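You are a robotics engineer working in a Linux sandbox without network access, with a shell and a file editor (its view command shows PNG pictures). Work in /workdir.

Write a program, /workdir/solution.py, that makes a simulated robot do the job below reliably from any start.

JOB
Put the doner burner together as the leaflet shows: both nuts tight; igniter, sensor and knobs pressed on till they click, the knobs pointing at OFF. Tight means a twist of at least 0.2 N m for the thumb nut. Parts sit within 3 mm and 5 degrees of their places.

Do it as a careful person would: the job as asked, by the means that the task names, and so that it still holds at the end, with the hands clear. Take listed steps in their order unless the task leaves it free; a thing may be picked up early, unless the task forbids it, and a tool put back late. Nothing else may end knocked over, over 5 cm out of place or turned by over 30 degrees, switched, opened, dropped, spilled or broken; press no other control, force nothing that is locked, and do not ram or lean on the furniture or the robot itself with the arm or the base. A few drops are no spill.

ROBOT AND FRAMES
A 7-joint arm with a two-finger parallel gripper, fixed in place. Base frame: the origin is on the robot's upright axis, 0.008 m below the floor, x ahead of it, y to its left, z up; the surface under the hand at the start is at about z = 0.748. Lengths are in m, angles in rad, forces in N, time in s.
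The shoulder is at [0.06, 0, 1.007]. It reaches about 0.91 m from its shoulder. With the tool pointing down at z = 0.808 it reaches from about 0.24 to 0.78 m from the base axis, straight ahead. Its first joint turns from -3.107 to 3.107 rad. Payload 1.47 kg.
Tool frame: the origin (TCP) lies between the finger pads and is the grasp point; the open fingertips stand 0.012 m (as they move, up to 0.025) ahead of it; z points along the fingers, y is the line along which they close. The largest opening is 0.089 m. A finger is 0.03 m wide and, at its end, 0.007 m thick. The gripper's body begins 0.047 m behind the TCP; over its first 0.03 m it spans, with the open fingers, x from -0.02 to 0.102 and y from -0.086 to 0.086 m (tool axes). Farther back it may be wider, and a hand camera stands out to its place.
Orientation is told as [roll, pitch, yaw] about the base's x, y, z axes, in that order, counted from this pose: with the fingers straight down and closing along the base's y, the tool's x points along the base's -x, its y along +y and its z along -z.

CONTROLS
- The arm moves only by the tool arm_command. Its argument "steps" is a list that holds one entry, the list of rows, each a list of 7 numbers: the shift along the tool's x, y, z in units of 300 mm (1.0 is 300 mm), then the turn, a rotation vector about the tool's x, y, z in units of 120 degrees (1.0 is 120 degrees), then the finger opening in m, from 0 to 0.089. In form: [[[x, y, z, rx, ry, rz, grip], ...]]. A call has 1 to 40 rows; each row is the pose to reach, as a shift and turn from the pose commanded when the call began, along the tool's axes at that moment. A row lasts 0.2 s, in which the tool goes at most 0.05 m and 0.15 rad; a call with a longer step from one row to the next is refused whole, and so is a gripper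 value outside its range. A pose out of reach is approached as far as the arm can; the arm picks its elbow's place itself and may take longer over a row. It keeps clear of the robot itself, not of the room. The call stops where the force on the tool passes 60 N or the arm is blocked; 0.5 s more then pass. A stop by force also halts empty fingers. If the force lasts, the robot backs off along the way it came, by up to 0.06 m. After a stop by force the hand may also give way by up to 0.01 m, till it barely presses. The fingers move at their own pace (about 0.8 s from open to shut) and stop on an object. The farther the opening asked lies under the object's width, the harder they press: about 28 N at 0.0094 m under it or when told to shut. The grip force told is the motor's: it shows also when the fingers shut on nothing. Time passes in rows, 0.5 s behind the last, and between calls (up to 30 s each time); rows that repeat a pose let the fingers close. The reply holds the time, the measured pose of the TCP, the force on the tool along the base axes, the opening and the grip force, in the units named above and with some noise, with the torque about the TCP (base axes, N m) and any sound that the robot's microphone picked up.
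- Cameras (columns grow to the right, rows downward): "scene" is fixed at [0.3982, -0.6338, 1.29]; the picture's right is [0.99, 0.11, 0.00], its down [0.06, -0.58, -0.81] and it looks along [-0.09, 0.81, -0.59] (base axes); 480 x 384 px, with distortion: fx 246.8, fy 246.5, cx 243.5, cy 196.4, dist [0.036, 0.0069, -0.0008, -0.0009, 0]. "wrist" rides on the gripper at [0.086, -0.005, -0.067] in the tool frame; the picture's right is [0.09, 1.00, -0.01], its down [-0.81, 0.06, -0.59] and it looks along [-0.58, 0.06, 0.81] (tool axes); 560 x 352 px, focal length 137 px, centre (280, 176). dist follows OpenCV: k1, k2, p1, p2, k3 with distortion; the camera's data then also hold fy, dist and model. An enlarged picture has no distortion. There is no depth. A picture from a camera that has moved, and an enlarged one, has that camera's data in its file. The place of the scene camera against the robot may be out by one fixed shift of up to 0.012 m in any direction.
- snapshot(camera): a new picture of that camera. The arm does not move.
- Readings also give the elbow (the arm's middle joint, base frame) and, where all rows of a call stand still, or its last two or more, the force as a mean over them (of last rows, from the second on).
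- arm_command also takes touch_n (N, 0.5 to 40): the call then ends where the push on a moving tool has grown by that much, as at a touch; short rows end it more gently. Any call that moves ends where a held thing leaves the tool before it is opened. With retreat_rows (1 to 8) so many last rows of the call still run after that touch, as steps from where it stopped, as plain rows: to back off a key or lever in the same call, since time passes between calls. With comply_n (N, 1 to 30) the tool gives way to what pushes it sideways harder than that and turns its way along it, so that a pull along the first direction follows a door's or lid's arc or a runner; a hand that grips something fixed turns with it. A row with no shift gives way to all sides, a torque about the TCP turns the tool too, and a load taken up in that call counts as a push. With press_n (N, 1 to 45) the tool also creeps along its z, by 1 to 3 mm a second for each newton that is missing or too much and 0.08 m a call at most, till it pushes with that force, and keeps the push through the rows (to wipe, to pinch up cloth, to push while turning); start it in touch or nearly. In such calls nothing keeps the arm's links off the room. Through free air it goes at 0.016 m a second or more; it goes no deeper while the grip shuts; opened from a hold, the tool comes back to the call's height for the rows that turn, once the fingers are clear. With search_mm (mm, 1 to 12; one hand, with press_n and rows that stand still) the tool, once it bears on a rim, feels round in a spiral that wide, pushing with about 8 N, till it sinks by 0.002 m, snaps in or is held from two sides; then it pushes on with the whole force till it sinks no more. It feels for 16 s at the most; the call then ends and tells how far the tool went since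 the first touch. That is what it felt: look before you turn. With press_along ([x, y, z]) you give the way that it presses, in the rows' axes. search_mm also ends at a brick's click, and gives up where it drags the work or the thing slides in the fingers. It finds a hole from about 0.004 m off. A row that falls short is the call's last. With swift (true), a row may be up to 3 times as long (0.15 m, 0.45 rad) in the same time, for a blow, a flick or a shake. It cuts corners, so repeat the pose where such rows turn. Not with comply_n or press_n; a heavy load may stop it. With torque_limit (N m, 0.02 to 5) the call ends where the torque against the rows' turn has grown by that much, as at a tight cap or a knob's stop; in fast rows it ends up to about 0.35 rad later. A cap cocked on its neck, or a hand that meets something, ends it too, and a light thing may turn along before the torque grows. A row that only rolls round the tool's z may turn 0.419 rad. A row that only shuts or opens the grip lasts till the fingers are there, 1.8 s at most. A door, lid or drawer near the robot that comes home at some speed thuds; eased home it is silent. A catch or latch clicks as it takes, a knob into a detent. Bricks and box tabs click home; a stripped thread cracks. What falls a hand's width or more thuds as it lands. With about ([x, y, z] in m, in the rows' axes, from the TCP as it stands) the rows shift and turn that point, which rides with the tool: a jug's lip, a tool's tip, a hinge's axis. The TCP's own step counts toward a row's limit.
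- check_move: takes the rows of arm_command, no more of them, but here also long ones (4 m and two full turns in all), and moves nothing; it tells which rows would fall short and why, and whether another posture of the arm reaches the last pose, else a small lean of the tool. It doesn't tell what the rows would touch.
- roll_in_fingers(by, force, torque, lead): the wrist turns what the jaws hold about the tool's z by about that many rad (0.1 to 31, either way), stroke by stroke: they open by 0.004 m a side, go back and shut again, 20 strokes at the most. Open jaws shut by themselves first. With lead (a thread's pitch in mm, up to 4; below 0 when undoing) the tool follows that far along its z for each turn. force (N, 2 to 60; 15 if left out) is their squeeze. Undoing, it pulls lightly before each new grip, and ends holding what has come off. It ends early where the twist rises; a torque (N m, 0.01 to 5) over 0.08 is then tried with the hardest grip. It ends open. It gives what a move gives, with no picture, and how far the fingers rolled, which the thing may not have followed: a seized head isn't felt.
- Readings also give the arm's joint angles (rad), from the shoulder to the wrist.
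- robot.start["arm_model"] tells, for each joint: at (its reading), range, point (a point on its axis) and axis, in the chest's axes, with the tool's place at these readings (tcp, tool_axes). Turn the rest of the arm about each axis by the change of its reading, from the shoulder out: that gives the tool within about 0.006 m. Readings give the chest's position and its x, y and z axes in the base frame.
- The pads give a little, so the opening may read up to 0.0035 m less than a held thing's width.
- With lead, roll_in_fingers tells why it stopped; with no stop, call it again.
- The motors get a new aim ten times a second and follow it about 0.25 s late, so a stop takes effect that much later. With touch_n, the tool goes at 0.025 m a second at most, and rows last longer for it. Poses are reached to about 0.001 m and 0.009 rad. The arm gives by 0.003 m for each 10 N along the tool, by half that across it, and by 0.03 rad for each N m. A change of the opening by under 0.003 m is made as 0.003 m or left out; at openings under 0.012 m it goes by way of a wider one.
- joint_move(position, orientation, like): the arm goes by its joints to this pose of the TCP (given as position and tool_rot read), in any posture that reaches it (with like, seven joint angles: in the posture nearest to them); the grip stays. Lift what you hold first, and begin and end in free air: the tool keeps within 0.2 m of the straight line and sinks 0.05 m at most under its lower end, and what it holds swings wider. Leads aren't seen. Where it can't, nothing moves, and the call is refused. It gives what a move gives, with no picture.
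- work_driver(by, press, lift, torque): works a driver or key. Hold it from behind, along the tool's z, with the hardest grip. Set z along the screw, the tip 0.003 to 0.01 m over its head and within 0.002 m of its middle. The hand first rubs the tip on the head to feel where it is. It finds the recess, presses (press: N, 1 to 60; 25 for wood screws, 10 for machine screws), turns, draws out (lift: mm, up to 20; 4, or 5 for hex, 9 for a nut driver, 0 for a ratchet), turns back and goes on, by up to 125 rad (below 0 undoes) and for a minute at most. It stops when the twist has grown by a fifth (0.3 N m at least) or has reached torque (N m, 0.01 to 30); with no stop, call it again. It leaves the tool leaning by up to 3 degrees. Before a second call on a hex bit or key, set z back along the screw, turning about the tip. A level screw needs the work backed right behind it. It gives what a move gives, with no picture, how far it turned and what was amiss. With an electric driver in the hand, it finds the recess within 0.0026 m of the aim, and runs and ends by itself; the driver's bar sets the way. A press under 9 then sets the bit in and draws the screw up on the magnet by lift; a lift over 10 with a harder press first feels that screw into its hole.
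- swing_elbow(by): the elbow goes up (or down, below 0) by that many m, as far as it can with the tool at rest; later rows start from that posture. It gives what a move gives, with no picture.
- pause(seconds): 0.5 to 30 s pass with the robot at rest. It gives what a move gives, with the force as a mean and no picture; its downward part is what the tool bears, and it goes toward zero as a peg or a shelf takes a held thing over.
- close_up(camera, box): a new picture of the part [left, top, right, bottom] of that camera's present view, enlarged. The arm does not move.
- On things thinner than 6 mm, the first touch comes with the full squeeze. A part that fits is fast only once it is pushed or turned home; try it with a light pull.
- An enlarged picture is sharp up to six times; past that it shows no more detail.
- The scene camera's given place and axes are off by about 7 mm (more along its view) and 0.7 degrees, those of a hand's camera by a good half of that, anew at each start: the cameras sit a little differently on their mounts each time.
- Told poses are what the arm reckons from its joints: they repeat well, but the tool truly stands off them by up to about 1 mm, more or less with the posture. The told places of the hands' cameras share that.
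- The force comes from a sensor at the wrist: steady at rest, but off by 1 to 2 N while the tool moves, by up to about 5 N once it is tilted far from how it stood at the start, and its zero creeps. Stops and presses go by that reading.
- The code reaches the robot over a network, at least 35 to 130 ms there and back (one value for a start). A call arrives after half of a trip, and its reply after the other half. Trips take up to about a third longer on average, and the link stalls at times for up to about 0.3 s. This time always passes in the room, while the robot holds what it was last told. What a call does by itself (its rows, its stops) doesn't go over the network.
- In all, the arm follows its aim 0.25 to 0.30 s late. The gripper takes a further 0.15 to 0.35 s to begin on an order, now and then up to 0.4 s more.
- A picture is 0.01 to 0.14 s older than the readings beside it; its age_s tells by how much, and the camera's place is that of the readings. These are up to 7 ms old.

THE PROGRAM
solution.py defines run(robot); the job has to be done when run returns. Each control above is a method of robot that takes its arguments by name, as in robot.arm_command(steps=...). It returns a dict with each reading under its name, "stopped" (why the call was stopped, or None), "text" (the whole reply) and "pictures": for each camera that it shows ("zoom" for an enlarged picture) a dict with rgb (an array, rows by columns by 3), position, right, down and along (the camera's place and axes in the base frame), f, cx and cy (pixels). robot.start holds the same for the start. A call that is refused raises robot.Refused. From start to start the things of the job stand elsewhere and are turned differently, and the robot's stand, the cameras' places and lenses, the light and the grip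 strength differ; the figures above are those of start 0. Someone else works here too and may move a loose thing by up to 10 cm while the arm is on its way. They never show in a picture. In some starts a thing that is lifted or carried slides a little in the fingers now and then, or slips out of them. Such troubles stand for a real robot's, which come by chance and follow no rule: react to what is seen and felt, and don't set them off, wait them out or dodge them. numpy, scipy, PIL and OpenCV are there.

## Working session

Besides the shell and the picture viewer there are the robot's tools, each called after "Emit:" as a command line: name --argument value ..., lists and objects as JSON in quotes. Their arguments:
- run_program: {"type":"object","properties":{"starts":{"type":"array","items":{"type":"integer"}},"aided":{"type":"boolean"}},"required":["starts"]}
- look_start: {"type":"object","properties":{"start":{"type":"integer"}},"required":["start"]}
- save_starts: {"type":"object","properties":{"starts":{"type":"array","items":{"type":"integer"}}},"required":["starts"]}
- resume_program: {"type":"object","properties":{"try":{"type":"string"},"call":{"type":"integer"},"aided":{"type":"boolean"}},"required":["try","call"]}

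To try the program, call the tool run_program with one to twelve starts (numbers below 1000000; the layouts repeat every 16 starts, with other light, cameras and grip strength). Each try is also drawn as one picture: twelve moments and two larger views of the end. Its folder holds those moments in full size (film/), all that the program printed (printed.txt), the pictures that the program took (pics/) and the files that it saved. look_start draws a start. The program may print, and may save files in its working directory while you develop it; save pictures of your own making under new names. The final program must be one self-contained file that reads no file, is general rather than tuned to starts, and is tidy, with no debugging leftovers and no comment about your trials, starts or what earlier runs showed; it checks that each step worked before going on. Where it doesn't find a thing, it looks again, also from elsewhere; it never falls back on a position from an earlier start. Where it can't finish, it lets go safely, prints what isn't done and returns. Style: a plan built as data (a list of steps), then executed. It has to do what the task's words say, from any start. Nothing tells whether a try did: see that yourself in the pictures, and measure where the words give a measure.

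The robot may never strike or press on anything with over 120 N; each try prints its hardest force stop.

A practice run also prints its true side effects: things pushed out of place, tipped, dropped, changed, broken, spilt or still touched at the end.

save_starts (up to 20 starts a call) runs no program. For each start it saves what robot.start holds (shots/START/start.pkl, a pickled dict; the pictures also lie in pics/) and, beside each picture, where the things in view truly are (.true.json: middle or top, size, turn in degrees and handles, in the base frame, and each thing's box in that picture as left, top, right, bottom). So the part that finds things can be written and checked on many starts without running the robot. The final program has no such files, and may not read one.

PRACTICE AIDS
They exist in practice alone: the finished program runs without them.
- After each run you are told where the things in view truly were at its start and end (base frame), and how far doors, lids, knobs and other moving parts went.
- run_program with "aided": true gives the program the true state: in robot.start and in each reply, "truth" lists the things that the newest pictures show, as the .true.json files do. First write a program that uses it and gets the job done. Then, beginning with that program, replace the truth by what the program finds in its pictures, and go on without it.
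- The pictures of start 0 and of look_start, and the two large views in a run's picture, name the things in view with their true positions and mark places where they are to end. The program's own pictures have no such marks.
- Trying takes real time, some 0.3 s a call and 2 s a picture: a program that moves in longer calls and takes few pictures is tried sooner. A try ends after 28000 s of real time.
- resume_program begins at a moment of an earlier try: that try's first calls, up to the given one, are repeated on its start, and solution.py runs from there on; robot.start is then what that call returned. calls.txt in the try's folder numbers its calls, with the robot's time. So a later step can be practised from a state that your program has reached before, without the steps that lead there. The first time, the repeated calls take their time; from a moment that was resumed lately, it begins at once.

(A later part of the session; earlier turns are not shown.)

```bash
cd /workdir && cat src/a_base.py src/b_solids.py src/c_shapes.py
```

```text
"""Puts the doner burner together as its leaflet shows.

The hand camera is calibrated on the burner case, every part is found by fitting its
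shape to the edges in close-up pictures, and a list of steps (PLAN) is worked through.
Shapes are given in mm at nominal size; everything else is in m, rad, N and the base frame.
"""
from dataclasses import dataclass, field, replace
from functools import cached_property, lru_cache
from itertools import product, takewhile

import cv2
import numpy as np
from scipy import ndimage
from scipy.spatial import KDTree
from scipy.spatial.transform import Rotation

UP = np.array([0.0, 0.0, 1.0])
MM = 0.001


class Trouble(Exception):
    """An action did not work out; its step may be tried again."""


class Lost(Exception):
    """The job cannot go on."""


# ---------------------------------------------------------------- geometry

def turn(vector):
    return Rotation.from_rotvec(vector).as_matrix()


def turn_z(angle):
    return turn(UP * angle)


def turn_vector(matrix):
    return Rotation.from_matrix(matrix).as_rotvec()


def norm(v):
    return np.linalg.norm(v, axis=-1)


def unit(v):
    v = np.asarray(v, float)
    return v / (norm(v)[..., None] + 1e-12)


def wrap(angle):
    return (angle + np.pi) % (2 * np.pi) - np.pi


def turns(count, first=0.0):
    return first + np.arange(count) * 2 * np.pi / count


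def steps_to(start, end, pace):
    return np.linspace(start, end, int(abs(end - start) / pace) + 2)[1:]


def heading(angle):
    return np.stack([np.cos(angle), np.sin(angle), np.zeros_like(angle)], -1)


def bearing(v):
    return np.arctan2(v[1], v[0])


def angle_between(a, b):
    return np.arctan2(norm(np.cross(a, b)), np.dot(a, b))


def swing(a, b):
    """The shortest turn, as a rotation vector, that takes direction a to b."""
    return unit(np.cross(a, b)) * angle_between(a, b)


@dataclass(frozen=True, eq=False)
class Pose:
    p: np.ndarray = field(default_factory=lambda: np.zeros(3))
    R: np.ndarray = field(default_factory=lambda: np.eye(3))

    def __mul__(self, other):
        return Pose(self.R @ other.p + self.p, self.R @ other.R)

    def inverse(self):
        return Pose(-self.R.T @ self.p, self.R.T)

    def out(self, points):
        return np.asarray(points) @ self.R.T + self.p

    def into(self, points):
        return (np.asarray(points) - self.p) @ self.R

    def shifted(self, by):
        return Pose(self.p + by, self.R)

    def turned(self, vector, about=None):
        about = self.p if about is None else about
        R = turn(vector)
        return Pose(about + R @ (self.p - about), R @ self.R)


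def angle_off(a, b):
    """The angle by which two poses are turned against each other."""
    return norm(turn_vector(a.R @ b.R.T))


# ---------------------------------------------------------------- solids and their edges
# An edge sample is a row: point (3), tangent (3), sign. Seen from outside, sign +1 means
# that the side to the left of the tangent is the brighter one, -1 the darker, 0 either.

def line_samples(a, b, step, sign=0):
    a, b = np.asarray(a, float), np.asarray(b, float)
    n = max(1, int(norm(b - a) / step))
    points = a + np.outer((np.arange(n) + 0.5) / n, b - a)
    return np.column_stack([points, np.tile(unit(b - a), (n, 1)), np.full(n, sign)])


def ring_samples(x, y, z, r, step, sign=0):
    n = max(12, int(2 * np.pi * r / step))
    out = heading(np.arange(n) * 2 * np.pi / n)
    return np.column_stack([out * r + [x, y, z], np.cross(UP, out), np.full(n, sign)])


def rect_samples(x0, x1, y0, y1, z, step, sign=0):
    corners = [(x0, y0, z), (x1, y0, z), (x1, y1, z), (x0, y1, z)]
    return np.vstack([line_samples(corners[i - 1], corners[i], step, sign) for i in range(4)])


def slab(start, way, low, high):
    way = np.where(np.abs(way) < 1e-9, 1e-9, way)
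    a, b = (low - start) / way, (high - start) / way
    return np.minimum(a, b), np.maximum(a, b)


class Box:
    def __init__(self, x0, x1, y0, y1, z0, z1, edges="top bottom sides"):
        self.low, self.high = np.array([x0, y0, z0], float), np.array([x1, y1, z1], float)
        self.edges = edges

    def fixed_edges(self, step):
        (x0, y0, z0), (x1, y1, z1) = self.low, self.high
        found = [rect_samples(x0, x1, y0, y1, z, step)
                 for z, name in ((z1, "top"), (z0, "bottom")) if name in self.edges]
        if "sides" in self.edges:
            found += [line_samples((x, y, z0), (x, y, z1), step) for x in (x0, x1) for y in (y0, y1)]
        return found

    def contour(self, eye, step):
        return []

    def crossing(self, start, way, margin):
        near, far = slab(start, way, self.low - margin, self.high + margin)
        return near.max(-1), far.min(-1)

    def distance(self, points):
        outside = np.maximum(self.low - points, points - self.high)
        return norm(np.maximum(outside, 0)) + np.minimum(outside.max(-1), 0)

    def surface(self, step):
        axes = [np.linspace(a, b, int((b - a) / step) + 2) for a, b in zip(self.low, self.high)]
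        points = np.stack(np.meshgrid(*axes), -1).reshape(-1, 3)
        return points[self.distance(points) > -1e-6]


class Cylinder:
    def __init__(self, r, z0, z1, x=0.0, y=0.0, edges="top bottom sides"):
        self.r, self.z0, self.z1, self.xy, self.edges = r, z0, z1, np.array([x, y], float), edges

    def fixed_edges(self, step):
        return [ring_samples(*self.xy, z, self.r, step)
                for z, name in ((self.z1, "top"), (self.z0, "bottom")) if name in self.edges]

    def contour(self, eye, step):
        to_eye = eye[:2] - self.xy
        if "sides" not in self.edges or norm(to_eye) < 1.5 * self.r:
            return []
        half = np.arccos(self.r / norm(to_eye))
        feet = [self.xy + self.r * heading(bearing(to_eye) + side * half)[:2] for side in (-1, 1)]
        return [line_samples((*foot, self.z0), (*foot, self.z1), step) for foot in feet]

    def crossing(self, start, way, margin):
        near, far = slab(start[..., 2], way[..., 2], self.z0 - margin, self.z1 + margin)
        offset, flat = start[..., :2] - self.xy, way[..., :2]
        a, b = (flat ** 2).sum(-1) + 1e-12, (offset * flat).sum(-1)
        square = b * b - a * ((offset ** 2).sum(-1) - (self.r + margin) ** 2)
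        root = np.sign(square) * np.sqrt(np.abs(square))
        return np.maximum(near, (-b - root) / a), np.minimum(far, (-b + root) / a)

    def distance(self, points):
        outside = np.stack([norm(points[..., :2] - self.xy) - self.r,
                            np.maximum(self.z0 - points[..., 2], points[..., 2] - self.z1)], -1)
        return norm(np.maximum(outside, 0)) + np.minimum(outside.max(-1), 0)

    def surface(self, step):
        levels = np.linspace(self.z0, self.z1, int((self.z1 - self.z0) / step) + 2)
        rings = [(z, self.r) for z in levels] + [(z, self.r / 2) for z in (self.z0, self.z1)]
        return np.vstack([ring_samples(*self.xy, z, r, step)[:, :3] for z, r in rings])


class Shape:
    """A union of solids with marks (prints, holes) on it. A dark shape shows no creases."""

    def __init__(self, solids, marks=(), step=1.5, grain=4.0, dark=False):
        self.solids, self.step, self.dark = solids, step, dark
        self.fixed = np.vstack([e for solid in solids for e in solid.fixed_edges(step)] + [np.zeros((0, 7))])
        self.marks = np.vstack([*marks, np.zeros((0, 7))])
        self.cloud = np.vstack([solid.surface(grain) for solid in solids])
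        self.cloud = self.cloud[self.distance(self.cloud) > -0.1]
        self.middle = (self.cloud.min(0) + self.cloud.max(0)) / 2
        self.radius = norm(self.cloud - self.middle).max()
        self.width = np.ptp(self.cloud[:, 1])

    def hides(self, points, eye, margin):
        hidden = np.zeros(points.shape[:-1], bool)
        for solid in self.solids:
            near, far = solid.crossing(points, eye - points, margin)
            hidden |= (far > near) & (far > 0) & (near < 1)
        return hidden

    def visible_edges(self, eye):
        samples = np.vstack([self.fixed] + [e for s in self.solids for e in s.contour(eye, self.step)])
        if self.dark:
            left = 0.3 * unit(np.cross(eye - samples[:, :3], samples[:, 3:6]))
            covered = [self.hides(2 * (samples[:, :3] + side * left) - eye, eye, 0) for side in (-1, 1)]
            samples[:, 6] = covered[0].astype(float) - covered[1]
            samples = samples[samples[:, 6] != 0]
        samples = np.vstack([samples, self.marks])
        return samples[~self.hides(samples[:, :3], eye, -0.15)]

    def distance(self, points):
        return np.min([solid.distance(points) for solid in self.solids], 0)


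@dataclass(frozen=True, eq=False)
class Body:
    """A shape of a given size at a pose."""
    kind: str
    shape: Shape
    pose: Pose
    scale: float = 1.0

    def out(self, points):
        return self.pose.out(np.asarray(points, float) * (self.scale * MM))

    def into(self, points):
        return self.pose.into(points) / (self.scale * MM)

    def at(self, pose):
        return replace(self, pose=pose)

    def distance(self, points):
        return self.shape.distance(self.into(points)) * self.scale * MM

    def hides(self, points, eye, margin=1.0):
        return self.shape.hides(self.into(points), self.into(eye), margin)

    @property
    def middle(self):
        return self.out(self.shape.middle)

    @property
    def radius(self):
        return self.shape.radius * self.scale * MM

    @property
    def cloud(self):
        return self.out(self.shape.cloud)

    @property
    def bottom(self):
        return self.cloud[:, 2].min()

    @property
    def top(self):
        return self.cloud[:, 2].max()

    @property
    def axis(self):
        return self.pose.R[:, 2]


# ---------------------------------------------------------------- the things of the job
# The case's frame: origin in the middle of its top, x toward the gas inlet, y toward the tiles.

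CASE_HEIGHT, STUD_TOP, SOCKET_TOP, STEM_TOP, RIM_TOP = 44.0, 46.0, 14.0, 16.0, 3.6
POCKETS = [(-105, 35), (-35, 35), (35, 35), (105, 35)]
STUDS = [(-162, 35), (162, 35)]
SOCKETS = [(-70, -10), (70, -10)]
DIALS = [(-125, -36), (125, -36)]
BOARD_TOP, REST_TOP = 8.0, 14.0


def case_shape():
    solids = [Box(-178.1, 178.1, -73.4, 74.6, -CASE_HEIGHT, 0, "top"),
              Box(-141.5, 141.5, 8.4, 61.6, 0, RIM_TOP, ""), Box(178, 204, -44, -28, -30, -14, "")]
    marks = [rect_samples(-54.8, 54.8, -67.7, -28.4, 0, 2, -1)]
    marks += [rect_samples(-141.5, 141.5, 8.4, 61.6, z, 2.5, -1) for z in (0, RIM_TOP)]
    for stud, socket, dial in zip(STUDS, SOCKETS, DIALS):
        solids += [Cylinder(3.8, 0, STUD_TOP - 0.8, *stud), Cylinder(7.85, 0, SOCKET_TOP, *socket),
                   Cylinder(6.5, 0, 5, *dial, ""), Cylinder(2.8, 5, STEM_TOP - 0.3, *dial, "top sides")]
        marks += [ring_samples(*dial, 0, 33.5, 3), ring_samples(*socket, SOCKET_TOP, 3.3, 1.5, -1)]
    return Shape(solids, marks, step=2.0, grain=6.0)


def guard_shape():
    frame = [(147.6, 176, -28, 28), (-176, -147.6, -28, 28), (-149, 149, 25, 28), (-149, 149, -28, -25)]
    marks = [line_samples((x + side, -23, 5.6), (x + side, 23, 5.6), 11)
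             for x in 14.95 * np.arange(-9, 10) for side in (-1.15, 1.15)]
    marks += [line_samples((x, -25, 7.8), (x, 25, 7.8), 0.8) for x in (-176, -147.6, 147.6, 176)]
    marks += [ring_samples(x, 0, 7.8, 4.6, 0.5) for x, _ in STUDS]
    solids = [Box(*extent, 0.5, 7.8, "top bottom") for extent in frame] + [Box(-149, 149, -26, 26, 3, 5.6, "")]
    return Shape(solids, marks, step=6.0)


def probe_shape(tip_radius, tip_top):
    return Shape([Cylinder(3, 0, 13, edges="bottom sides"), Cylinder(6, 11.8, 36),
                  Cylinder(3.5, 36, 38.5, edges=""), Cylinder(tip_radius, 38.5, tip_top, edges="top sides")],
                 step=1.0, grain=3.0)


def board_shape():
    posts = [Cylinder(3.2, BOARD_TOP, 16, x, 42, "") for x in (-86, -30)]
    posts += [Cylinder(7, BOARD_TOP, 22, x, 42, "top") for x in (28, 85)]
    return Shape([Box(-114.5, 114.5, -74.5, 74.5, 0, BOARD_TOP - 0.4, "top")] + posts,
                 [ring_samples(x, 42, 22, 3.6, 1.0, -1) for x in (28, 85)], step=4.0, grain=5.0)


SHAPES = {
    "case": case_shape(),
    "board": board_shape(),
    "rest": Shape([Box(99, 111, -36, 36, 0, REST_TOP, "top"), Box(-111, -99, -36, 36, 0, REST_TOP, "top"),
                   Box(-100, 100, -7, 7, 0, 4, "top")], step=3.0),
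    "guard": guard_shape(),
    "tile": Shape([Box(-32.4, 32.4, -22.4, 22.4, 0.4, 12.5)], step=2.0),
    "igniter": probe_shape(1.33, 49.5),
    "sensor": probe_shape(2.3, 48.5),
    "spacer": Shape([Cylinder(8.9, 0.2, 21.8)], [ring_samples(0, 0, 21.8, 5.3, 1.5, -1),
                                                 ring_samples(0, 0, 0.2, 5.3, 1.5, 1)], 1.2, 3.0, dark=True),
    "nut": Shape([Cylinder(13.45, 4, 14), Cylinder(8, 0, 4, edges="bottom sides")],
                 [ring_samples(0, 0, 14, 4.4, 0.8, -1), ring_samples(0, 0, 0, 5.3, 0.8, 1)], 1.3, 3.0),
    "knob": Shape([Cylinder(19, 0, 11.4), Box(-5.4, 5.4, -17.4, 17.4, 10.4, 26.8)],
                  [rect_samples(-1.42, 1.42, 2.9, 16.2, 28, 0.6, 1)], dark=True),
}


# ---------------------------------------------------------------- the hand

def tip_depth(opening):
    """How far the fingertips stand ahead of the TCP; they swing on links."""
    return np.sqrt(0.055 ** 2 - (opening / 2 - 0.0092) ** 2) - 0.0304


def mirrored(x0, x1, y0, y1, z0, z1):
    return [Box(x0, x1, y0, y1, z0, z1), Box(x0, x1, -y1, -y0, z0, z1)]


def finger_outline(opening):
    """The ends of the fingers as the hand camera sees them."""
    y, z = opening / MM / 2, tip_depth(opening) / MM - 1.8
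    shape = Shape(mirrored(-14.3, 13.5, y, y + 1.1, z - 34, z + 1) + mirrored(-16.8, 16.1, y + 1, y + 6.9, z - 34, z),
                  step=0.7, grain=20, dark=True)
    shape.fixed = shape.fixed[shape.fixed[:, 2] > z - 14]
    return shape


@lru_cache(maxsize=256)
def hand_shape(opening_mm, whole):
    """The room that the fingers and the gripper take; whole: with the camera and the wrist."""
    y, z = opening_mm / 2, tip_depth(opening_mm * MM) / MM
    solids = (mirrored(-16, 16, y, y + 7, z - 18, z) + mirrored(-16.5, 16.5, y, y + 12, z - 36, z - 18)
              + mirrored(-19, 19, y, y + 24, z - 52, z - 36) + mirrored(-19, 19, min(y, 12), y + 42, -47, z - 52)
              + [Box(-30, 30, -86, 86, -77, -47)])
    if whole:
        solids += [Box(30, 104, -32, 32, -115, -47), Box(-45, 60, -62, 62, -300, -77)]
    return Shape(solids, grain=300)


def hand(tool, opening, whole=True):
    return Body("hand", hand_shape(round(opening / MM), whole), tool)
```

```bash
cd /workdir && cat src/d_vision.py src/e_arm.py
```

```text
# ---------------------------------------------------------------- pictures and shape fitting

class View:
    """A picture with its camera; mount corrects the camera's told pose."""

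    def __init__(self, picture, mount=Pose(), blockers=()):
        self.rgb = np.asarray(picture["rgb"], np.float32)
        self.height, self.width = self.rgb.shape[:2]
        self.f, self.centre = picture["f"], np.array([picture["cx"], picture["cy"]]) - 0.5
        axes = np.column_stack([picture["right"], picture["down"], picture["along"]])
        self.told = Pose(np.array(picture["position"], float), Rotation.from_matrix(axes).as_matrix())
        self.pose = self.told * mount
        self.blockers = list(blockers)
        self.layers = {}

    def project(self, points, pose=None):
        q = (pose or self.pose).into(points)
        return self.centre + self.f * q[..., :2] / np.maximum(q[..., 2:], 1e-4)

    def onto_level(self, pixels, z):
        flat = (np.asarray(pixels, float) - self.centre) / self.f
        rays = np.concatenate([flat, np.ones_like(flat[..., :1])], -1) @ self.pose.R.T
        return self.pose.p + rays * (z - self.pose.p[2]) / np.minimum(rays[..., 2:], -1e-3)

    def holds(self, pixels, border=1):
        return ((pixels >= border) & (pixels <= [self.width - 1 - border, self.height - 1 - border])).all(-1)

    def sees(self, points, others=()):
        seen = self.holds(self.project(points), 2)
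        for body in [*self.blockers, *others]:
            seen &= ~body.hides(points, self.pose.p)
        return seen

    def pixel_size(self, points):
        return np.maximum(self.pose.into(points)[..., 2], 0.02) / self.f

    def layer(self, blur):
        """Brightness and two colour differences, blurred."""
        blur = 0.7 * 1.5 ** max(0, round(np.log(max(blur, 0.1) / 0.7) / np.log(1.5)))
        if blur not in self.layers:
            mix = np.array([[0.33, 0.34, 0.33], [1.0, 0.0, -1.0], [0.6, -1.2, 0.6]], np.float32)
            self.layers[blur] = cv2.GaussianBlur(self.rgb @ mix.T, (0, 0), blur)
        return self.layers[blur], blur


def sample(image, pixels):
    """Bilinear look-up at pixels of any array shape (..., 2)."""
    flat = pixels.reshape(-1, 2).astype(np.float32)
    padded = np.vstack([flat, np.zeros((-len(flat) % 512 or 512, 2), np.float32)]).reshape(-1, 512, 2)
    values = cv2.remap(image, padded, None, cv2.INTER_LINEAR, borderMode=cv2.BORDER_REPLICATE)
    return values.reshape(-1, *image.shape[2:])[:len(flat)].reshape(*pixels.shape[:-1], *image.shape[2:])


@dataclass
class Edges:
    """The visible edge samples of a body in one view, and where the picture shows them."""
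    local: np.ndarray
    pixels: np.ndarray
    normals: np.ndarray
    signs: np.ndarray
    sizes: np.ndarray
    found: np.ndarray = None
    weights: np.ndarray = None


def expected_edges(view, body, others=()):
    samples = body.shape.visible_edges(body.into(view.pose.p))
    samples = samples[view.sees(body.out(samples[:, :3]), others)]
    points = body.out(samples[:, :3])
    pixels = view.project(points)
    along = unit(view.project(body.out(samples[:, :3] + 0.1 * samples[:, 3:6])) - pixels)
    normals = np.column_stack([along[:, 1], -along[:, 0]])
    return Edges(samples[:, :3], pixels, normals, samples[:, 6], view.pixel_size(points))


def colour_step(image, spots, gap, signs):
    """The size of the colour step of the wanted sign across the spots: plain and as a contrast."""
    ahead, behind = sample(image, spots + gap), sample(image, spots - gap)
    step = ahead - behind
    size = np.sqrt(np.einsum("...i,...i", step, step)) * (step[..., 0] * signs >= 0)
    return size, size / (40 + (ahead[..., 0] + behind[..., 0]) / 2)


def clearness(contrast):
    return contrast ** 2 / (contrast ** 2 + 0.05 ** 2)


def find_edges(view, body, window, others=()):
    """Looks up to window (m) to either side of each expected edge sample."""
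    edges = expected_edges(view, body, others)
    if len(edges.local) == 0:
        return replace(edges, found=edges.pixels, weights=np.zeros(0))
    reach = np.maximum(window / edges.sizes, 1.5)
    image, blur = view.layer(np.median(reach) / 8)
    grid = np.linspace(-1.0, 1.0, 25)
    normals = edges.normals[:, None]
    spots = edges.pixels[:, None] + (reach[:, None] * grid)[..., None] * normals
    gap = (0.5 + 0.8 * blur) * normals
    size, contrast = colour_step(image, spots, gap, edges.signs[:, None])
    left, middle, right = size[:, :-2], size[:, 1:-1], size[:, 2:]
    merit = ((middle >= left) & (middle > right)) * np.sqrt(contrast[:, 1:-1]) * np.exp(-grid[1:-1] ** 2)
    rows, best = np.arange(len(merit)), merit.argmax(1)
    a, b, c = left[rows, best], middle[rows, best], right[rows, best]
    offset = grid[best + 1] + np.clip((c - a) / (2 * (2 * b - a - c) + 1e-9), -0.5, 0.5) * (grid[1] - grid[0])
    edges.found = edges.pixels + (offset * reach)[:, None] * edges.normals
    edges.weights = clearness(contrast[rows, best + 1]) * (merit[rows, best] > 0) * view.holds(edges.found)
    return edges


def edge_errors(view, body, edges, camera=None):
    moved = view.project(body.out(edges.local), camera) - edges.found
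    return (moved * edges.normals).sum(1) * edges.sizes


def robust_solve(errors_of, x, found, window, spread, rounds=4):
    """A Gauss-Newton step with Cauchy weights; spread is how far each unknown may be from zero."""
    weights = np.concatenate([edges.weights for edges in found])
    tolerance = np.maximum(0.3 * window, 0.4 * np.concatenate([edges.sizes for edges in found]))
    errors = errors_of(x)
    jacobian = np.column_stack([(errors_of(x + d) - errors) / 1e-5 for d in 1e-5 * np.eye(len(x))])
    prior = 1 / np.maximum(spread, 1e-9) ** 2
    move = np.zeros(len(x))
    for _ in range(rounds):
        w = weights / (1 + ((errors + jacobian @ move) / tolerance) ** 2) / (3 * tolerance) ** 2
        move = -np.linalg.solve((jacobian.T * w) @ jacobian + np.diag(prior),
                                jacobian.T @ (w * errors) + prior * x)
    return x + move


def displaced(body, x, axes=np.eye(3)):
    """The body shifted by x[:3], turned about its middle by x[3:6] and grown by x[6]."""
    pose = body.pose.turned(axes @ x[3:6], body.middle).shifted(axes @ x[:3])
    return replace(body, pose=pose, scale=body.scale * (1 + x[6]))


def confirmed_edges(view, body, others):
    """The body's edges, weighted by how well the view shows them just where they should be."""
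    edges = find_edges(view, body, 0.8 * MM, others)
    edges.weights *= np.exp(-(edge_errors(view, body, edges) / np.maximum(0.6 * MM, edges.sizes)) ** 2)
    return edges


def match(views, body, others=()):
    """The share of the body's expected edges that the views show."""
    hits = np.concatenate([confirmed_edges(view, body, others).weights for view in views])
    return hits.sum() / (len(hits) + 5)


def evidence(views, body, others):
    """A stricter match: that of the weakest direction of edges, not counting fine texture, less if much is hidden."""
    hits, ways = [], []
    for view in views:
        edges = confirmed_edges(view, body, others)
        mm = MM / view.pixel_size(body.middle)
        _, broad = colour_step(view.layer(mm)[0], edges.found, 1.3 * mm * edges.normals, edges.signs)
        hits.append(edges.weights * (body.shape.dark or clearness(broad)))
        ways.append(unit(edges.normals @ view.pose.R[:2, :2].T))
    hits, shares = np.concatenate(hits), (np.vstack(ways) @ heading(turns(16))[:, :2].T) ** 2
    in_sight = len(hits) / sum(len(body.shape.visible_edges(body.into(view.pose.p))) for view in views)
    return (hits @ shares / (shares.sum(0) + 3)).min() * np.sqrt(min(in_sight / 0.6, 1))


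def fit(views, body, spread, windows=(4, 2.5, 1.5, 1, 0.7), others=(), axes=np.eye(3)):
    """Moves the body onto its edges. Spread: freedom in shift (3), turn (3) and size."""
    x = np.zeros(7)
    for window in windows:
        found = [find_edges(view, displaced(body, x, axes), window * MM, others) for view in views]

        def errors_of(y):
            moved = displaced(body, y, axes)
            return np.concatenate([edge_errors(view, moved, edges) for view, edges in zip(views, found)])

        x = robust_solve(errors_of, x, found, window * MM, np.asarray(spread, float))
    return displaced(body, x, axes)


# ---------------------------------------------------------------- the arm

FINGERS_DOWN = np.diag([-1.0, 1.0, -1.0])
SHOULDER = np.array([0.06, 0.0, 1.007])
UPPER_ARM, FOREARM, FOREARM_KINK, WRIST_CRANK, HAND_LENGTH = 0.298, 0.351, 0.22, 0.076, 0.247
WIDE_OPEN = 0.089
ROW_SHIFT, ROW_TURN, MOST_ROWS = 0.045, 0.14, 40
MOST_STRETCH, MOST_ROLL = 0.642, 2.65
HARDEST_PUSH = 50.0


def attitude(yaw, lean=(0.0, 0.0, 0.0)):
    """Tool axes: fingers down, turned by yaw, then leaned by a level rotation vector."""
    return turn(lean) @ turn_z(yaw) @ FINGERS_DOWN


def yaw_and_lean(R):
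    lean = swing(-UP, R[:, 2])
    return bearing(-(turn(-lean) @ R)[:, 0]), lean


def wrist_offset(pose):
    return pose.p - HAND_LENGTH * pose.R[:, 2] - SHOULDER


def stretch(pose):
    """The distance from the shoulder to the wrist's joint that the pose takes."""
    offset = wrist_offset(pose)
    along = offset @ pose.R[:, 2]
    return np.hypot(along, np.sqrt(max(offset @ offset - along ** 2, 0)) - WRIST_CRANK)


def roll(pose):
    """Roughly the angle of the last joint; zero where the hand camera points away from the robot."""
    return wrap(bearing(wrist_offset(pose)) - np.pi - yaw_and_lean(pose.R)[0])


def wrist_joints(pose):
    """The angles of the last two joints with the elbow up."""
    fingers, offset = pose.R[:, 2], wrist_offset(pose)
    forearm = unit(offset)
    for _ in range(3):
        joint = offset - WRIST_CRANK * unit(forearm - (forearm @ fingers) * fingers)
        span = norm(joint)
        droop = np.arccos(min((span ** 2 + FOREARM ** 2 - UPPER_ARM ** 2) / (2 * span * FOREARM), 1))
        slope = np.arcsin(joint[2] / span) - droop - FOREARM_KINK
        forearm = np.cos(slope) * heading(bearing(joint)) + np.sin(slope) * UP
    rough = roll(pose)
    return angle_between(forearm, fingers), rough - wrap(bearing(forearm @ pose.R) + rough)


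def reachable(pose):
    """Whether the arm gets there without straightening its wrist, which could make it flip over."""
    if stretch(pose) > MOST_STRETCH or abs(roll(pose)) > MOST_ROLL or norm(wrist_offset(pose)[:2]) < 0.19:
        return False
    bend, last = wrist_joints(pose)
    return bend > 0.22 and abs(last) < MOST_ROLL + 0.22


def outward(point, angle):
    """The rotation vector that leans the fingers away from the robot."""
    return np.cross(heading(bearing(point - SHOULDER)), UP) * angle


def leaned(pose, about=None, most_stretch=MOST_STRETCH):
    """The pose leaned outward about a point just as far as the arm needs to reach it."""
    step = outward(pose.p, 0.01)
    for _ in range(100):
        if stretch(pose) < most_stretch:
            break
        pose = pose.turned(step, about)
    return pose


def poses_between(a, b, pace=ROW_SHIFT):
    """Poses on the straight way from a to b, turning the way that the last joint allows."""
    (yaw, lean), (last_yaw, last_lean) = yaw_and_lean(a.R), yaw_and_lean(b.R)
    allowed = wrap(bearing(wrist_offset(b)) - bearing(wrist_offset(a))) - roll(b) + roll(a)
    change = allowed + wrap(last_yaw - yaw - allowed)
    n = int(max(norm(b.p - a.p) / pace, (abs(change) + norm(last_lean - lean)) / ROW_TURN)) + 1
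    poses = [Pose(a.p + t * (b.p - a.p), attitude(yaw + t * change, lean + t * (last_lean - lean)))
             for t in np.arange(1, n + 1) / n]
    return [leaned(pose, most_stretch=MOST_STRETCH + 0.003) for pose in poses]


def in_rows(start, poses):
    """The poses, with more put in wherever a step is longer than a row may be."""
    for pose in poses:
        shift, twist = pose.p - start.p, turn_vector(pose.R @ start.R.T)
        n = int(0.95 * max(norm(shift) / ROW_SHIFT, norm(twist) / ROW_TURN)) + 1
        yield from (start.shifted(t * shift).turned(t * twist) for t in np.arange(1, n + 1) / n)
        start = pose


class Arm:
    """Moves the tool to poses in the base frame and keeps the last readings."""

    def __init__(self, robot):
        self.robot = robot
        self.opening = WIDE_OPEN
        self.heard = ""
        self.read(robot.start)
        self.aim = self.pose

    def read(self, reply):
        self.reply = reply
        self.pose = Pose(np.array(reply["position"], float),
                         Rotation.from_euler("xyz", reply["tool_rot"]).as_matrix() @ FINGERS_DOWN)
        self.force = np.array(reply.get("mean force", reply["ft_force"]), float)
        self.torque = np.array(reply["ft_torque"], float)
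        self.width = reply["grip_width"]
        self.heard += "".join(line for line in reply["text"].splitlines() if line.startswith("heard"))
        return reply

    def follow(self, poses, **options):
        """Runs through the poses, a row each. Tells whether the call was stopped on its way."""
        poses = list(in_rows(self.aim, poses))
        for first in range(0, len(poses), MOST_ROWS):
            part = poses[first:first + MOST_ROWS]
            steps = [self.aim.inverse() * pose for pose in part]
            rows = [[*(s.p / 0.3), *(turn_vector(s.R) / np.radians(120)), self.opening] for s in steps]
            reply = self.read(self.robot.arm_command(steps=[np.round(rows, 8).tolist()], **options))
            self.aim = part[-1]
            if reply["stopped"] or "out of reach" in reply["text"]:
                self.aim = self.pose
                return True
        return False

    def move(self, pose, pace=ROW_SHIFT, **options):
        return self.follow(poses_between(self.aim, pose, pace), **options)

    def grip(self, opening):
        self.opening = float(np.clip(opening, 0, WIDE_OPEN))
        self.follow([self.aim] * 2)
        return self.width

    def go(self, pose, pace=ROW_SHIFT):
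        if self.move(pose, pace) and self.reply["stopped"]:
            raise Trouble(f"the arm was stopped ({self.reply['stopped']})")

    def come_to_rest(self):
        """Lets the arm, which follows its aim late, get there."""
        self.read(self.robot.pause(seconds=0.5))

    def settle(self, pose):
        """Goes to a pose in free air and takes out what is left of the error."""
        self.go(pose, 0.02)
        for _ in range(2):
            self.come_to_rest()
            shift, twist = self.pose.p - pose.p, turn_vector(self.pose.R @ pose.R.T)
            if norm(shift) < 0.7 * MM and norm(twist) < 0.008:
                break
            self.aim = pose.shifted(0.8 * shift).turned(0.8 * twist)
            self.go(pose)

    def lower(self, pose, pace=0.003):
        """Goes slowly to the pose or till something bears the tool. Gives the height that is left."""
        for _ in range(5):
            height = self.pose.p[2]
            if not self.move(pose, pace, touch_n=3.5) or height - self.pose.p[2] < MM:
                break
        return self.pose.p[2] - pose.p[2]

    def insert(self, pose, near_enough, searches):
        """Lowers the tool to the pose, feeling for the way where it sticks. Tells whether it came near enough."""
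        left = self.lower(pose)
        for _ in range(searches):
            if left > near_enough:
                self.follow([self.aim] * 5, press_n=6, press_along=(-UP @ self.aim.R).tolist(), search_mm=3.5)
                self.aim = self.pose
                left = self.lower(self.aim.shifted(UP * (pose.p - self.aim.p)))
        return left <= near_enough

    def push_till_snap(self):
        """Pushes down harder and harder, steering against the arm's bending, and eases off the same way."""
        start, free = self.pose, self.force
        aims, bends, pushes = [self.aim], [], []
        drift = np.zeros(3)
        while "snap" not in self.heard and norm(self.aim.p - self.pose.p) < 0.032 and start.p[2] - self.pose.p[2] < 0.01:
            astray = (self.pose.p - start.p - 0.3 * MM * (self.force - free)) * [1, 1, 0]
            drift += 0.3 * astray
            askew = turn_vector(self.pose.R @ start.R.T)
            aims.append(self.aim.shifted(-0.0018 * UP - 0.7 * astray - drift).turned(-0.7 * askew))
            if self.follow(aims[-1:]):
                break
            bends.append([*(self.aim.p - self.pose.p), *turn_vector(self.aim.R @ self.pose.R.T)])
            pushes.append(self.force[2] - free[2])
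            if max(pushes) < 2.5:
                del aims[:-1]
        way = aims[::-1]
        if "snap" not in self.heard and pushes and 15 < pushes[-1] < HARDEST_PUSH:
            give = np.polyfit(pushes, bends, 1)[0]
            further = [way[0].shifted(more * give[:3]).turned(more * give[3:])
                       for more in np.linspace(0, HARDEST_PUSH - pushes[-1], 9)]
            way = further + further[-1:] * 3 + further[::-2] + way
        self.follow(way)

    def swing_to(self, goal):
        """Goes by the joints, round the robot, to a pose high in free air, ending with the elbow up."""
        way = bearing(self.pose.p - SHOULDER) - bearing(goal.p - SHOULDER)
        for pose in (goal.turned(left * UP, SHOULDER) for left in steps_to(way, 0, 0.9)):
            like = [bearing(wrist_offset(pose)), 0.1, 0, 1.9, 0, 1.2, roll(pose)]
            orientation = Rotation.from_matrix(pose.R @ FINGERS_DOWN).as_euler("xyz")
            try:
                self.read(self.robot.joint_move(position=pose.p.tolist(), orientation=orientation.tolist(),
                                                like=np.array(like).tolist()))
                self.aim = self.pose
            except self.robot.Refused:
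                self.go(pose)

    def unfold(self):
        """Takes up an easy posture from which all of the table is in reach."""
        angle = bearing(self.pose.p - SHOULDER)
        self.swing_to(Pose(SHOULDER + 0.45 * heading(angle) + 0.1 * UP, attitude(angle - np.pi)))

    def keep_elbow_up(self):
        """Raises the elbow if it has swung aside. Tells whether the posture is a good one."""
        if abs(self.reply["joint angles"][2]) > 0.6:
            self.read(self.robot.swing_elbow(by=0.2))
        return abs(self.reply["joint angles"][2]) < 1.0
```

```bash
cd /workdir && cat src/f_search.py src/g_eye.py
```

```text
# ---------------------------------------------------------------- searching pictures for things

@dataclass(frozen=True)
class Looks:
    """What a kind looks like. Tones are brightness, warmth and greenness against the table's."""
    low: tuple
    high: tuple
    swatches: np.ndarray    # points of the shape that have such a tone
    cell: float             # the grain of the search
    period: float           # the turn about its axis after which it looks the same; 0 if it is round

    def likeness(self, tone):
        outside = np.maximum(np.maximum(self.low - tone, tone - self.high), 0) / [0.15, 0.05, 0.05]
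        return np.exp(-(outside ** 2).sum(-1))


def patch(xs, ys, zs):
    return np.stack(np.meshgrid(xs, ys, zs), -1).reshape(-1, 3)


PROBE_SWATCHES = patch([-2, 2], [-2, 2], [18, 24, 30])
LOOKS = {
    "case": Looks((-3, -1, -1), (-0.15, 1, 1), np.vstack([patch(range(-125, 126, 50), [25, 45], 0),
                                                          patch(range(-45, 46, 10), [-62, -34], 0)]), 0.004, 2 * np.pi),
    "board": Looks((-0.5, 0.4, -0.3), (0.7, 1.1, 0.3), patch(range(-100, 101, 50), [-60, 0, 60], 8), 0.004, 2 * np.pi),
    "rest": Looks((-0.8, 0.35, -0.3), (0.9, 1.2, 0.3), patch([-105, 105], range(-30, 31, 10), 14), 0.003, np.pi),
    "guard": Looks((-0.6, 0.05, -0.2), (2, 0.5, 0.2), patch([-168, -156, 156, 168], [-18, 18], 8), 0.003, np.pi),
    "tile": Looks((-0.2, 0.05, -0.2), (2, 0.75, 0.2), patch([-24, -8, 8, 24], [-14, 0, 14], 6), 0.002, np.pi),
    "igniter": Looks((-0.6, 0.05, -0.2), (2, 0.62, 0.15), PROBE_SWATCHES, 0.001, 0),
    "sensor": Looks((-1.6, 0.78, -0.5), (0.1, 3.2, 0.45), PROBE_SWATCHES, 0.001, 0),
    "spacer": Looks((-3, -0.3, -0.3), (-0.45, 0.75, 0.3), patch([-4, 4], [-4, 4], [8, 14]), 0.001, 0),
    "nut": Looks((-1.0, 0.15, -0.05), (2, 2.5, 0.7), ring_samples(0, 0, 11, 9, 5)[:, :3], 0.001, 0),
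    "knob": Looks((-3, 0.0, -0.3), (0.1, 0.5, 0.3), ring_samples(0, 0, 8, 13, 7)[:, :3], 0.002, 2 * np.pi),
}


def tones(view, blur):
    red, green, blue = np.moveaxis(np.log(cv2.GaussianBlur(view.rgb, (0, 0), blur) + 10), -1, 0)
    bright = (red + green + blue) / 3
    return np.dstack([bright - np.median(bright), red - blue, green - (red + blue) / 2])


class Sheet:
    """Views laid flat onto the level z, as a grid of tones."""

    def __init__(self, views, z, cell):
        corners = np.vstack([v.onto_level(patch([0, v.width], [0, v.height], 0)[:, :2], z) for v in views])
        low, high = np.clip([corners.min(0), corners.max(0)], -1.1, 1.1)
        axes = [np.arange(low[i], high[i] + 2 * cell, cell) for i in (0, 1)]
        self.points = np.stack(np.meshgrid(*axes, z, indexing="ij"), -1)[:, :, 0]
        self.z, self.cell = z, cell
        self.tones = np.zeros(self.points.shape, np.float32)
        off_centre = np.full(self.points.shape[:2], np.inf)
        for view in views:
            pixels = view.project(self.points)
            offset = np.abs(pixels / [view.width, view.height] - 0.5).max(-1)
            better = (offset < off_centre) & (offset < 0.5)
            better[better] = view.sees(self.points[better])
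            if better.any():
                blur = 0.4 * cell / np.median(view.pixel_size(self.points[better]))
                self.tones[better] = sample(tones(view, blur), pixels[better])
                off_centre[better] = offset[better]
        self.seen = np.isfinite(off_centre)

    @cached_property
    def grain(self):
        """The way that edges run, as complex numbers of twice their angle, up to 1 in size."""
        dx, dy = (ndimage.gaussian_filter(self.tones, (0.6, 0.6, 0), order) for order in ((1, 0, 0), (0, 1, 0)))
        way = ndimage.gaussian_filter(((dy - 1j * dx) ** 2).sum(-1), 0.7)
        size = ndimage.gaussian_filter((dx ** 2 + dy ** 2).sum(-1), 0.7)
        return (way / (size + 0.03 ** 2) * ndimage.binary_erosion(self.seen, iterations=3)).astype(np.complex64)

    def likeness(self, looks, table_tone):
        return (looks.likeness(self.tones - table_tone) * self.seen).astype(np.float32)

    def shadow(self, points, eye):
        """Where the points appear on the sheet."""
        return eye + (points - eye) * (self.z - eye[2]) / (points[..., 2:] - eye[2])

    def best_place(self, body, eye, spots, likeness):
        """Tries the body's middle at each of the spots (cell numbers). Gives the best score and body."""
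        samples = body.shape.visible_edges(body.into(eye))
        samples = samples[::len(samples) // 130 + 1]
        middle = self.shadow(body.middle, eye)

        def cells(local):
            steps = np.round((self.shadow(body.out(local), eye) - middle) / self.cell).astype(int)
            return spots[:, None] + steps[:, 0] * self.seen.shape[1] + steps[:, 1]

        ends = [self.shadow(body.out(samples[:, :3] + t * samples[:, 3:6]), eye) for t in (0, 0.1)]
        way = (unit(ends[1] - ends[0]) @ [1, -1j, 0]).astype(np.complex64) ** 2
        score = (self.grain.take(cells(samples[:, :3]), mode="clip") @ way).real / len(way)
        score *= likeness.take(cells(LOOKS[body.kind].swatches), mode="clip").mean(1)
        shift = self.points.reshape(-1, 3)[spots[score.argmax()]] - middle
        return score.max(), body.at(body.pose.shifted(shift * (eye[2] - body.middle[2]) / (eye[2] - self.z)))

    def best_turn(self, body, eye, spots, likeness):
        """Like best_place, but also turns the body: coarsely, and finely if that looks promising."""
        def best_among(yaws):
            return best_of(self.best_place(body.at(body.pose.turned(UP * yaw, body.middle)), eye, spots, likeness)
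                           for yaw in yaws)

        yaws = yaws_to_try(body.kind, LOOKS[body.kind].period if abs(body.axis[2]) > 0.9 else 2 * np.pi)
        best = best_among(yaws[::3])
        return best_among(yaws) if best[0] > 0.4 and len(yaws) > 1 else best


def resting(kind, scale, R, foot):
    """A body with these axes whose middle is over the point foot and which rests on its level."""
    body = Body(kind, SHAPES[kind], Pose(R=R), scale)
    return body.at(Pose(foot - [*body.middle[:2], body.cloud[:, 2].min()], R))


def yaws_to_try(kind, period):
    step = 1.5 * LOOKS[kind].cell / (SHAPES[kind].radius * MM)
    return np.linspace(0, period, int(period / step) + 1, endpoint=False)


def best_of(scored):
    return max(scored, key=lambda pair: pair[0], default=(0.0, None))


def best_first(scored):
    return sorted(scored, key=lambda pair: -pair[0])


def level_fit(views, body, others=(), size=0.0):
    """Fits a roughly placed body that stays on its level; it may grow or shrink by about size."""
    looks = LOOKS[body.kind]
    turns = looks.period > 0 or abs(body.axis[2]) < 0.9
    windows = np.geomspace(1 + 2 * looks.cell / MM, 1, 6)
    return fit(views, body, [0.02, 0.02, 0, 0, 0, 0.3 * turns, size], windows, others)


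def best_match(views, bodies, others=()):
    return best_of((match(views, body, others), body) for body in bodies)


def pointed(views, knob):
    """The upright knob, turned so that its mark lies on the white stripe."""
    strips = np.stack([patch(x, range(5, 15), 28) for x in (0, -3.6, 3.6)])

    def stripe(view, body):
        image, _ = view.layer(0.7 * MM / view.pixel_size(body.middle))
        middle, *flanks = sample(image, view.project(body.out(strips)))[..., 0].mean(1)
        return middle - max(flanks)

    turned = [knob.at(knob.pose.turned(knob.axis * angle)) for angle in np.arange(0, 2 * np.pi, 0.06)]
    return max(turned, key=lambda body: sum(stripe(view, body) for view in views))


def in_fingers(view, part, tool):
    """Where a held part is, which may have slid down the fingers or tipped between them."""
    pads = tool.out([0, 0, 0.015])

    def merit(body):
        moved = body.pose * part.pose.inverse()
        slid = np.abs((moved.out(pads) - pads) @ tool.R)
        return match([view], body) - slid @ [40, 0, 8] - 0.7 * norm(turn_vector(moved.R))

    tips = np.linspace(-0.18, 0.18, 13 if part.kind == "guard" else 5)
    starts = [part.at(part.pose.turned(tool.R[:, 1] * tip, pads).shifted(tool.R @ slide * MM))
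              for tip in tips for slide in patch([-2.5, 0, 2.5], 0, range(0, 13, 3))]
    spread = [0.0003, 0.001, 0.002, 0.01, 0.03, 0.01, 0]
    return max((fit([view], body, spread, (2.5, 1.5, 1, 0.7), axes=tool.R) for body in starts), key=merit)


def find_large(kind, views, level, table_tone, scales, allowed):
    """The best place on a level for one of the large flat things, with its score."""
    looks = LOOKS[kind]
    sheet = Sheet(views, resting(kind, 1, np.eye(3), UP * level).out(looks.swatches[0])[2], looks.cell)
    likeness = sheet.likeness(looks, table_tone)
    busy = ndimage.uniform_filter(np.abs(sheet.grain), 9) > 0.25
    spots = np.flatnonzero((busy | (likeness > 0.5)) & allowed(sheet.points))
    return best_of(sheet.best_place(resting(kind, scale, turn_z(yaw), UP * level), 100 * UP, spots, likeness)
                   for scale in scales for yaw in yaws_to_try(kind, looks.period) if len(spots))


def largest_patch(mask):
    labels, _ = ndimage.label(mask)
    return labels == np.bincount(labels.ravel(), minlength=2)[1:].argmax() + 1


def find_leaflet(sheet, table_tone, case):
    """The room that the leaflet takes: it leans back from the front edge of the pale patch behind the case."""
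    pale = sheet.likeness(LOOKS["guard"], table_tone) > 0.5
    pale &= (case.into(sheet.points)[..., 1] > 88) & (norm(sheet.points - case.middle) < 0.5)
    points = sheet.points[largest_patch(ndimage.binary_opening(ndimage.binary_closing(pale, iterations=2), iterations=3))]
    if len(points) * sheet.cell ** 2 < 0.01:
        return None
    fronts = []
    for yaw in np.arange(-0.7, 0.7, 0.02):
        R = case.pose.R @ turn_z(yaw)
        local = points @ R
        front = local[local[:, 1] < np.percentile(local[:, 1], 0.5) + 0.02]
        fronts.append((len(front), (R, front.min(0), front.max(0))))
    R, low, high = best_of(fronts)[1]
    shape = Shape([Box(-15, (high[0] - low[0]) / MM + 15, 0, 350, -12, 0)], grain=12)
    return Body("leaflet", shape, Pose(R @ low, R @ turn([1.0, 0, 0])))


# ---------------------------------------------------------------- the hand camera

BESIDE_FINGERS, UNDER_FINGERS = 0.21, 0.48     # how far a line of sight slants from the tool's z
CALIBRATION_VIEWS = [   # distance, turn round the case, lean, opening
    (0.32, 0, 0, 0.08), (0.21, -1.2, 0, 0.07), (0.21, -2.3, 0, 0.055), (0.21, 0, 0.45, 0.03),
    (0.21, 1.2, 0, 0.04), (0.21, 2.3, 0, 0.06), (0.18, 0, 0, WIDE_OPEN)]


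class Eye:
    def __init__(self, arm):
        self.arm = arm
        self.whole = View(arm.robot.snapshot(camera="wrist")["pictures"]["wrist"])
        self.seat = arm.pose.inverse() * self.whole.told
        self.mount = Pose()

    def viewpoint(self, target, distance, side=0.0, slant=BESIDE_FINGERS, lean=0.0):
        """A tool pose that shows the target from that distance; side turns the hand round it."""
        R = attitude(bearing(target - SHOULDER) - np.pi + side, outward(target, lean))
        sight = np.array([-np.sin(slant), 0, np.cos(slant)])
        return leaned(Pose(target - R @ (self.seat.p + distance * sight), R), target, MOST_STRETCH - 0.01)

    def close_up(self, target, width, height=None):
        """An enlarged picture that covers so many m round the target."""
        whole, arm = self.whole, self.arm
        arm.come_to_rest()
        whole.pose = arm.pose * self.seat * self.mount
        full = np.array([whole.width, whole.height])
        share = np.clip((np.array([width, height or width]) / whole.pixel_size(target) / full).max(), 1 / 6, 0.9)
        half = full * share / 2
        middle = np.clip(whole.project(target), half, full - half)
        box = np.round([*(middle - half), *(middle + half)]).astype(int).tolist()
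        picture = arm.robot.close_up(camera="wrist", box=box)["pictures"]["zoom"]
        return View(picture, self.mount, [hand(arm.pose, arm.width, whole=False)])

    def finger_view(self):
        arm = self.arm
        view = self.close_up(arm.pose.out([0, 0, 0.012]), 0.12, 0.06)
        view.blockers = []
        return view, Body("fingers", finger_outline(arm.width), arm.pose)

    def calibrate(self, case, views, finger_views):
        """Fits the camera's mount together with the case's pose and size. Gives the case."""
        x = np.zeros(13)
        spread = np.array([0.05, 0.05, 0.05, 0, 0, 0.2, 0.1] + [0.004, 0.004, 0.008, 0.01, 0.01, 0.01])

        def mount(y):
            return Pose(y[7:10], turn(y[10:]))

        for window in (14, 12, 10, 8, 6, 5, 4, 3, 2, 2, 1.5, 1, 1):
            pairs = [(view, None) for view in views] + (finger_views if window <= 2 else [])
            found = []
            for view, fingers in pairs:
                view.pose = view.told * mount(x)
                found.append(find_edges(view, fingers or displaced(case, x), window * MM))

            def errors_of(y):
                return np.concatenate([edge_errors(view, fingers or displaced(case, y), edges, view.told * mount(y))
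                                       for (view, fingers), edges in zip(pairs, found)])

            x = robust_solve(errors_of, x, found, window * MM, spread)
        self.mount = mount(x)
        return displaced(case, x)
```

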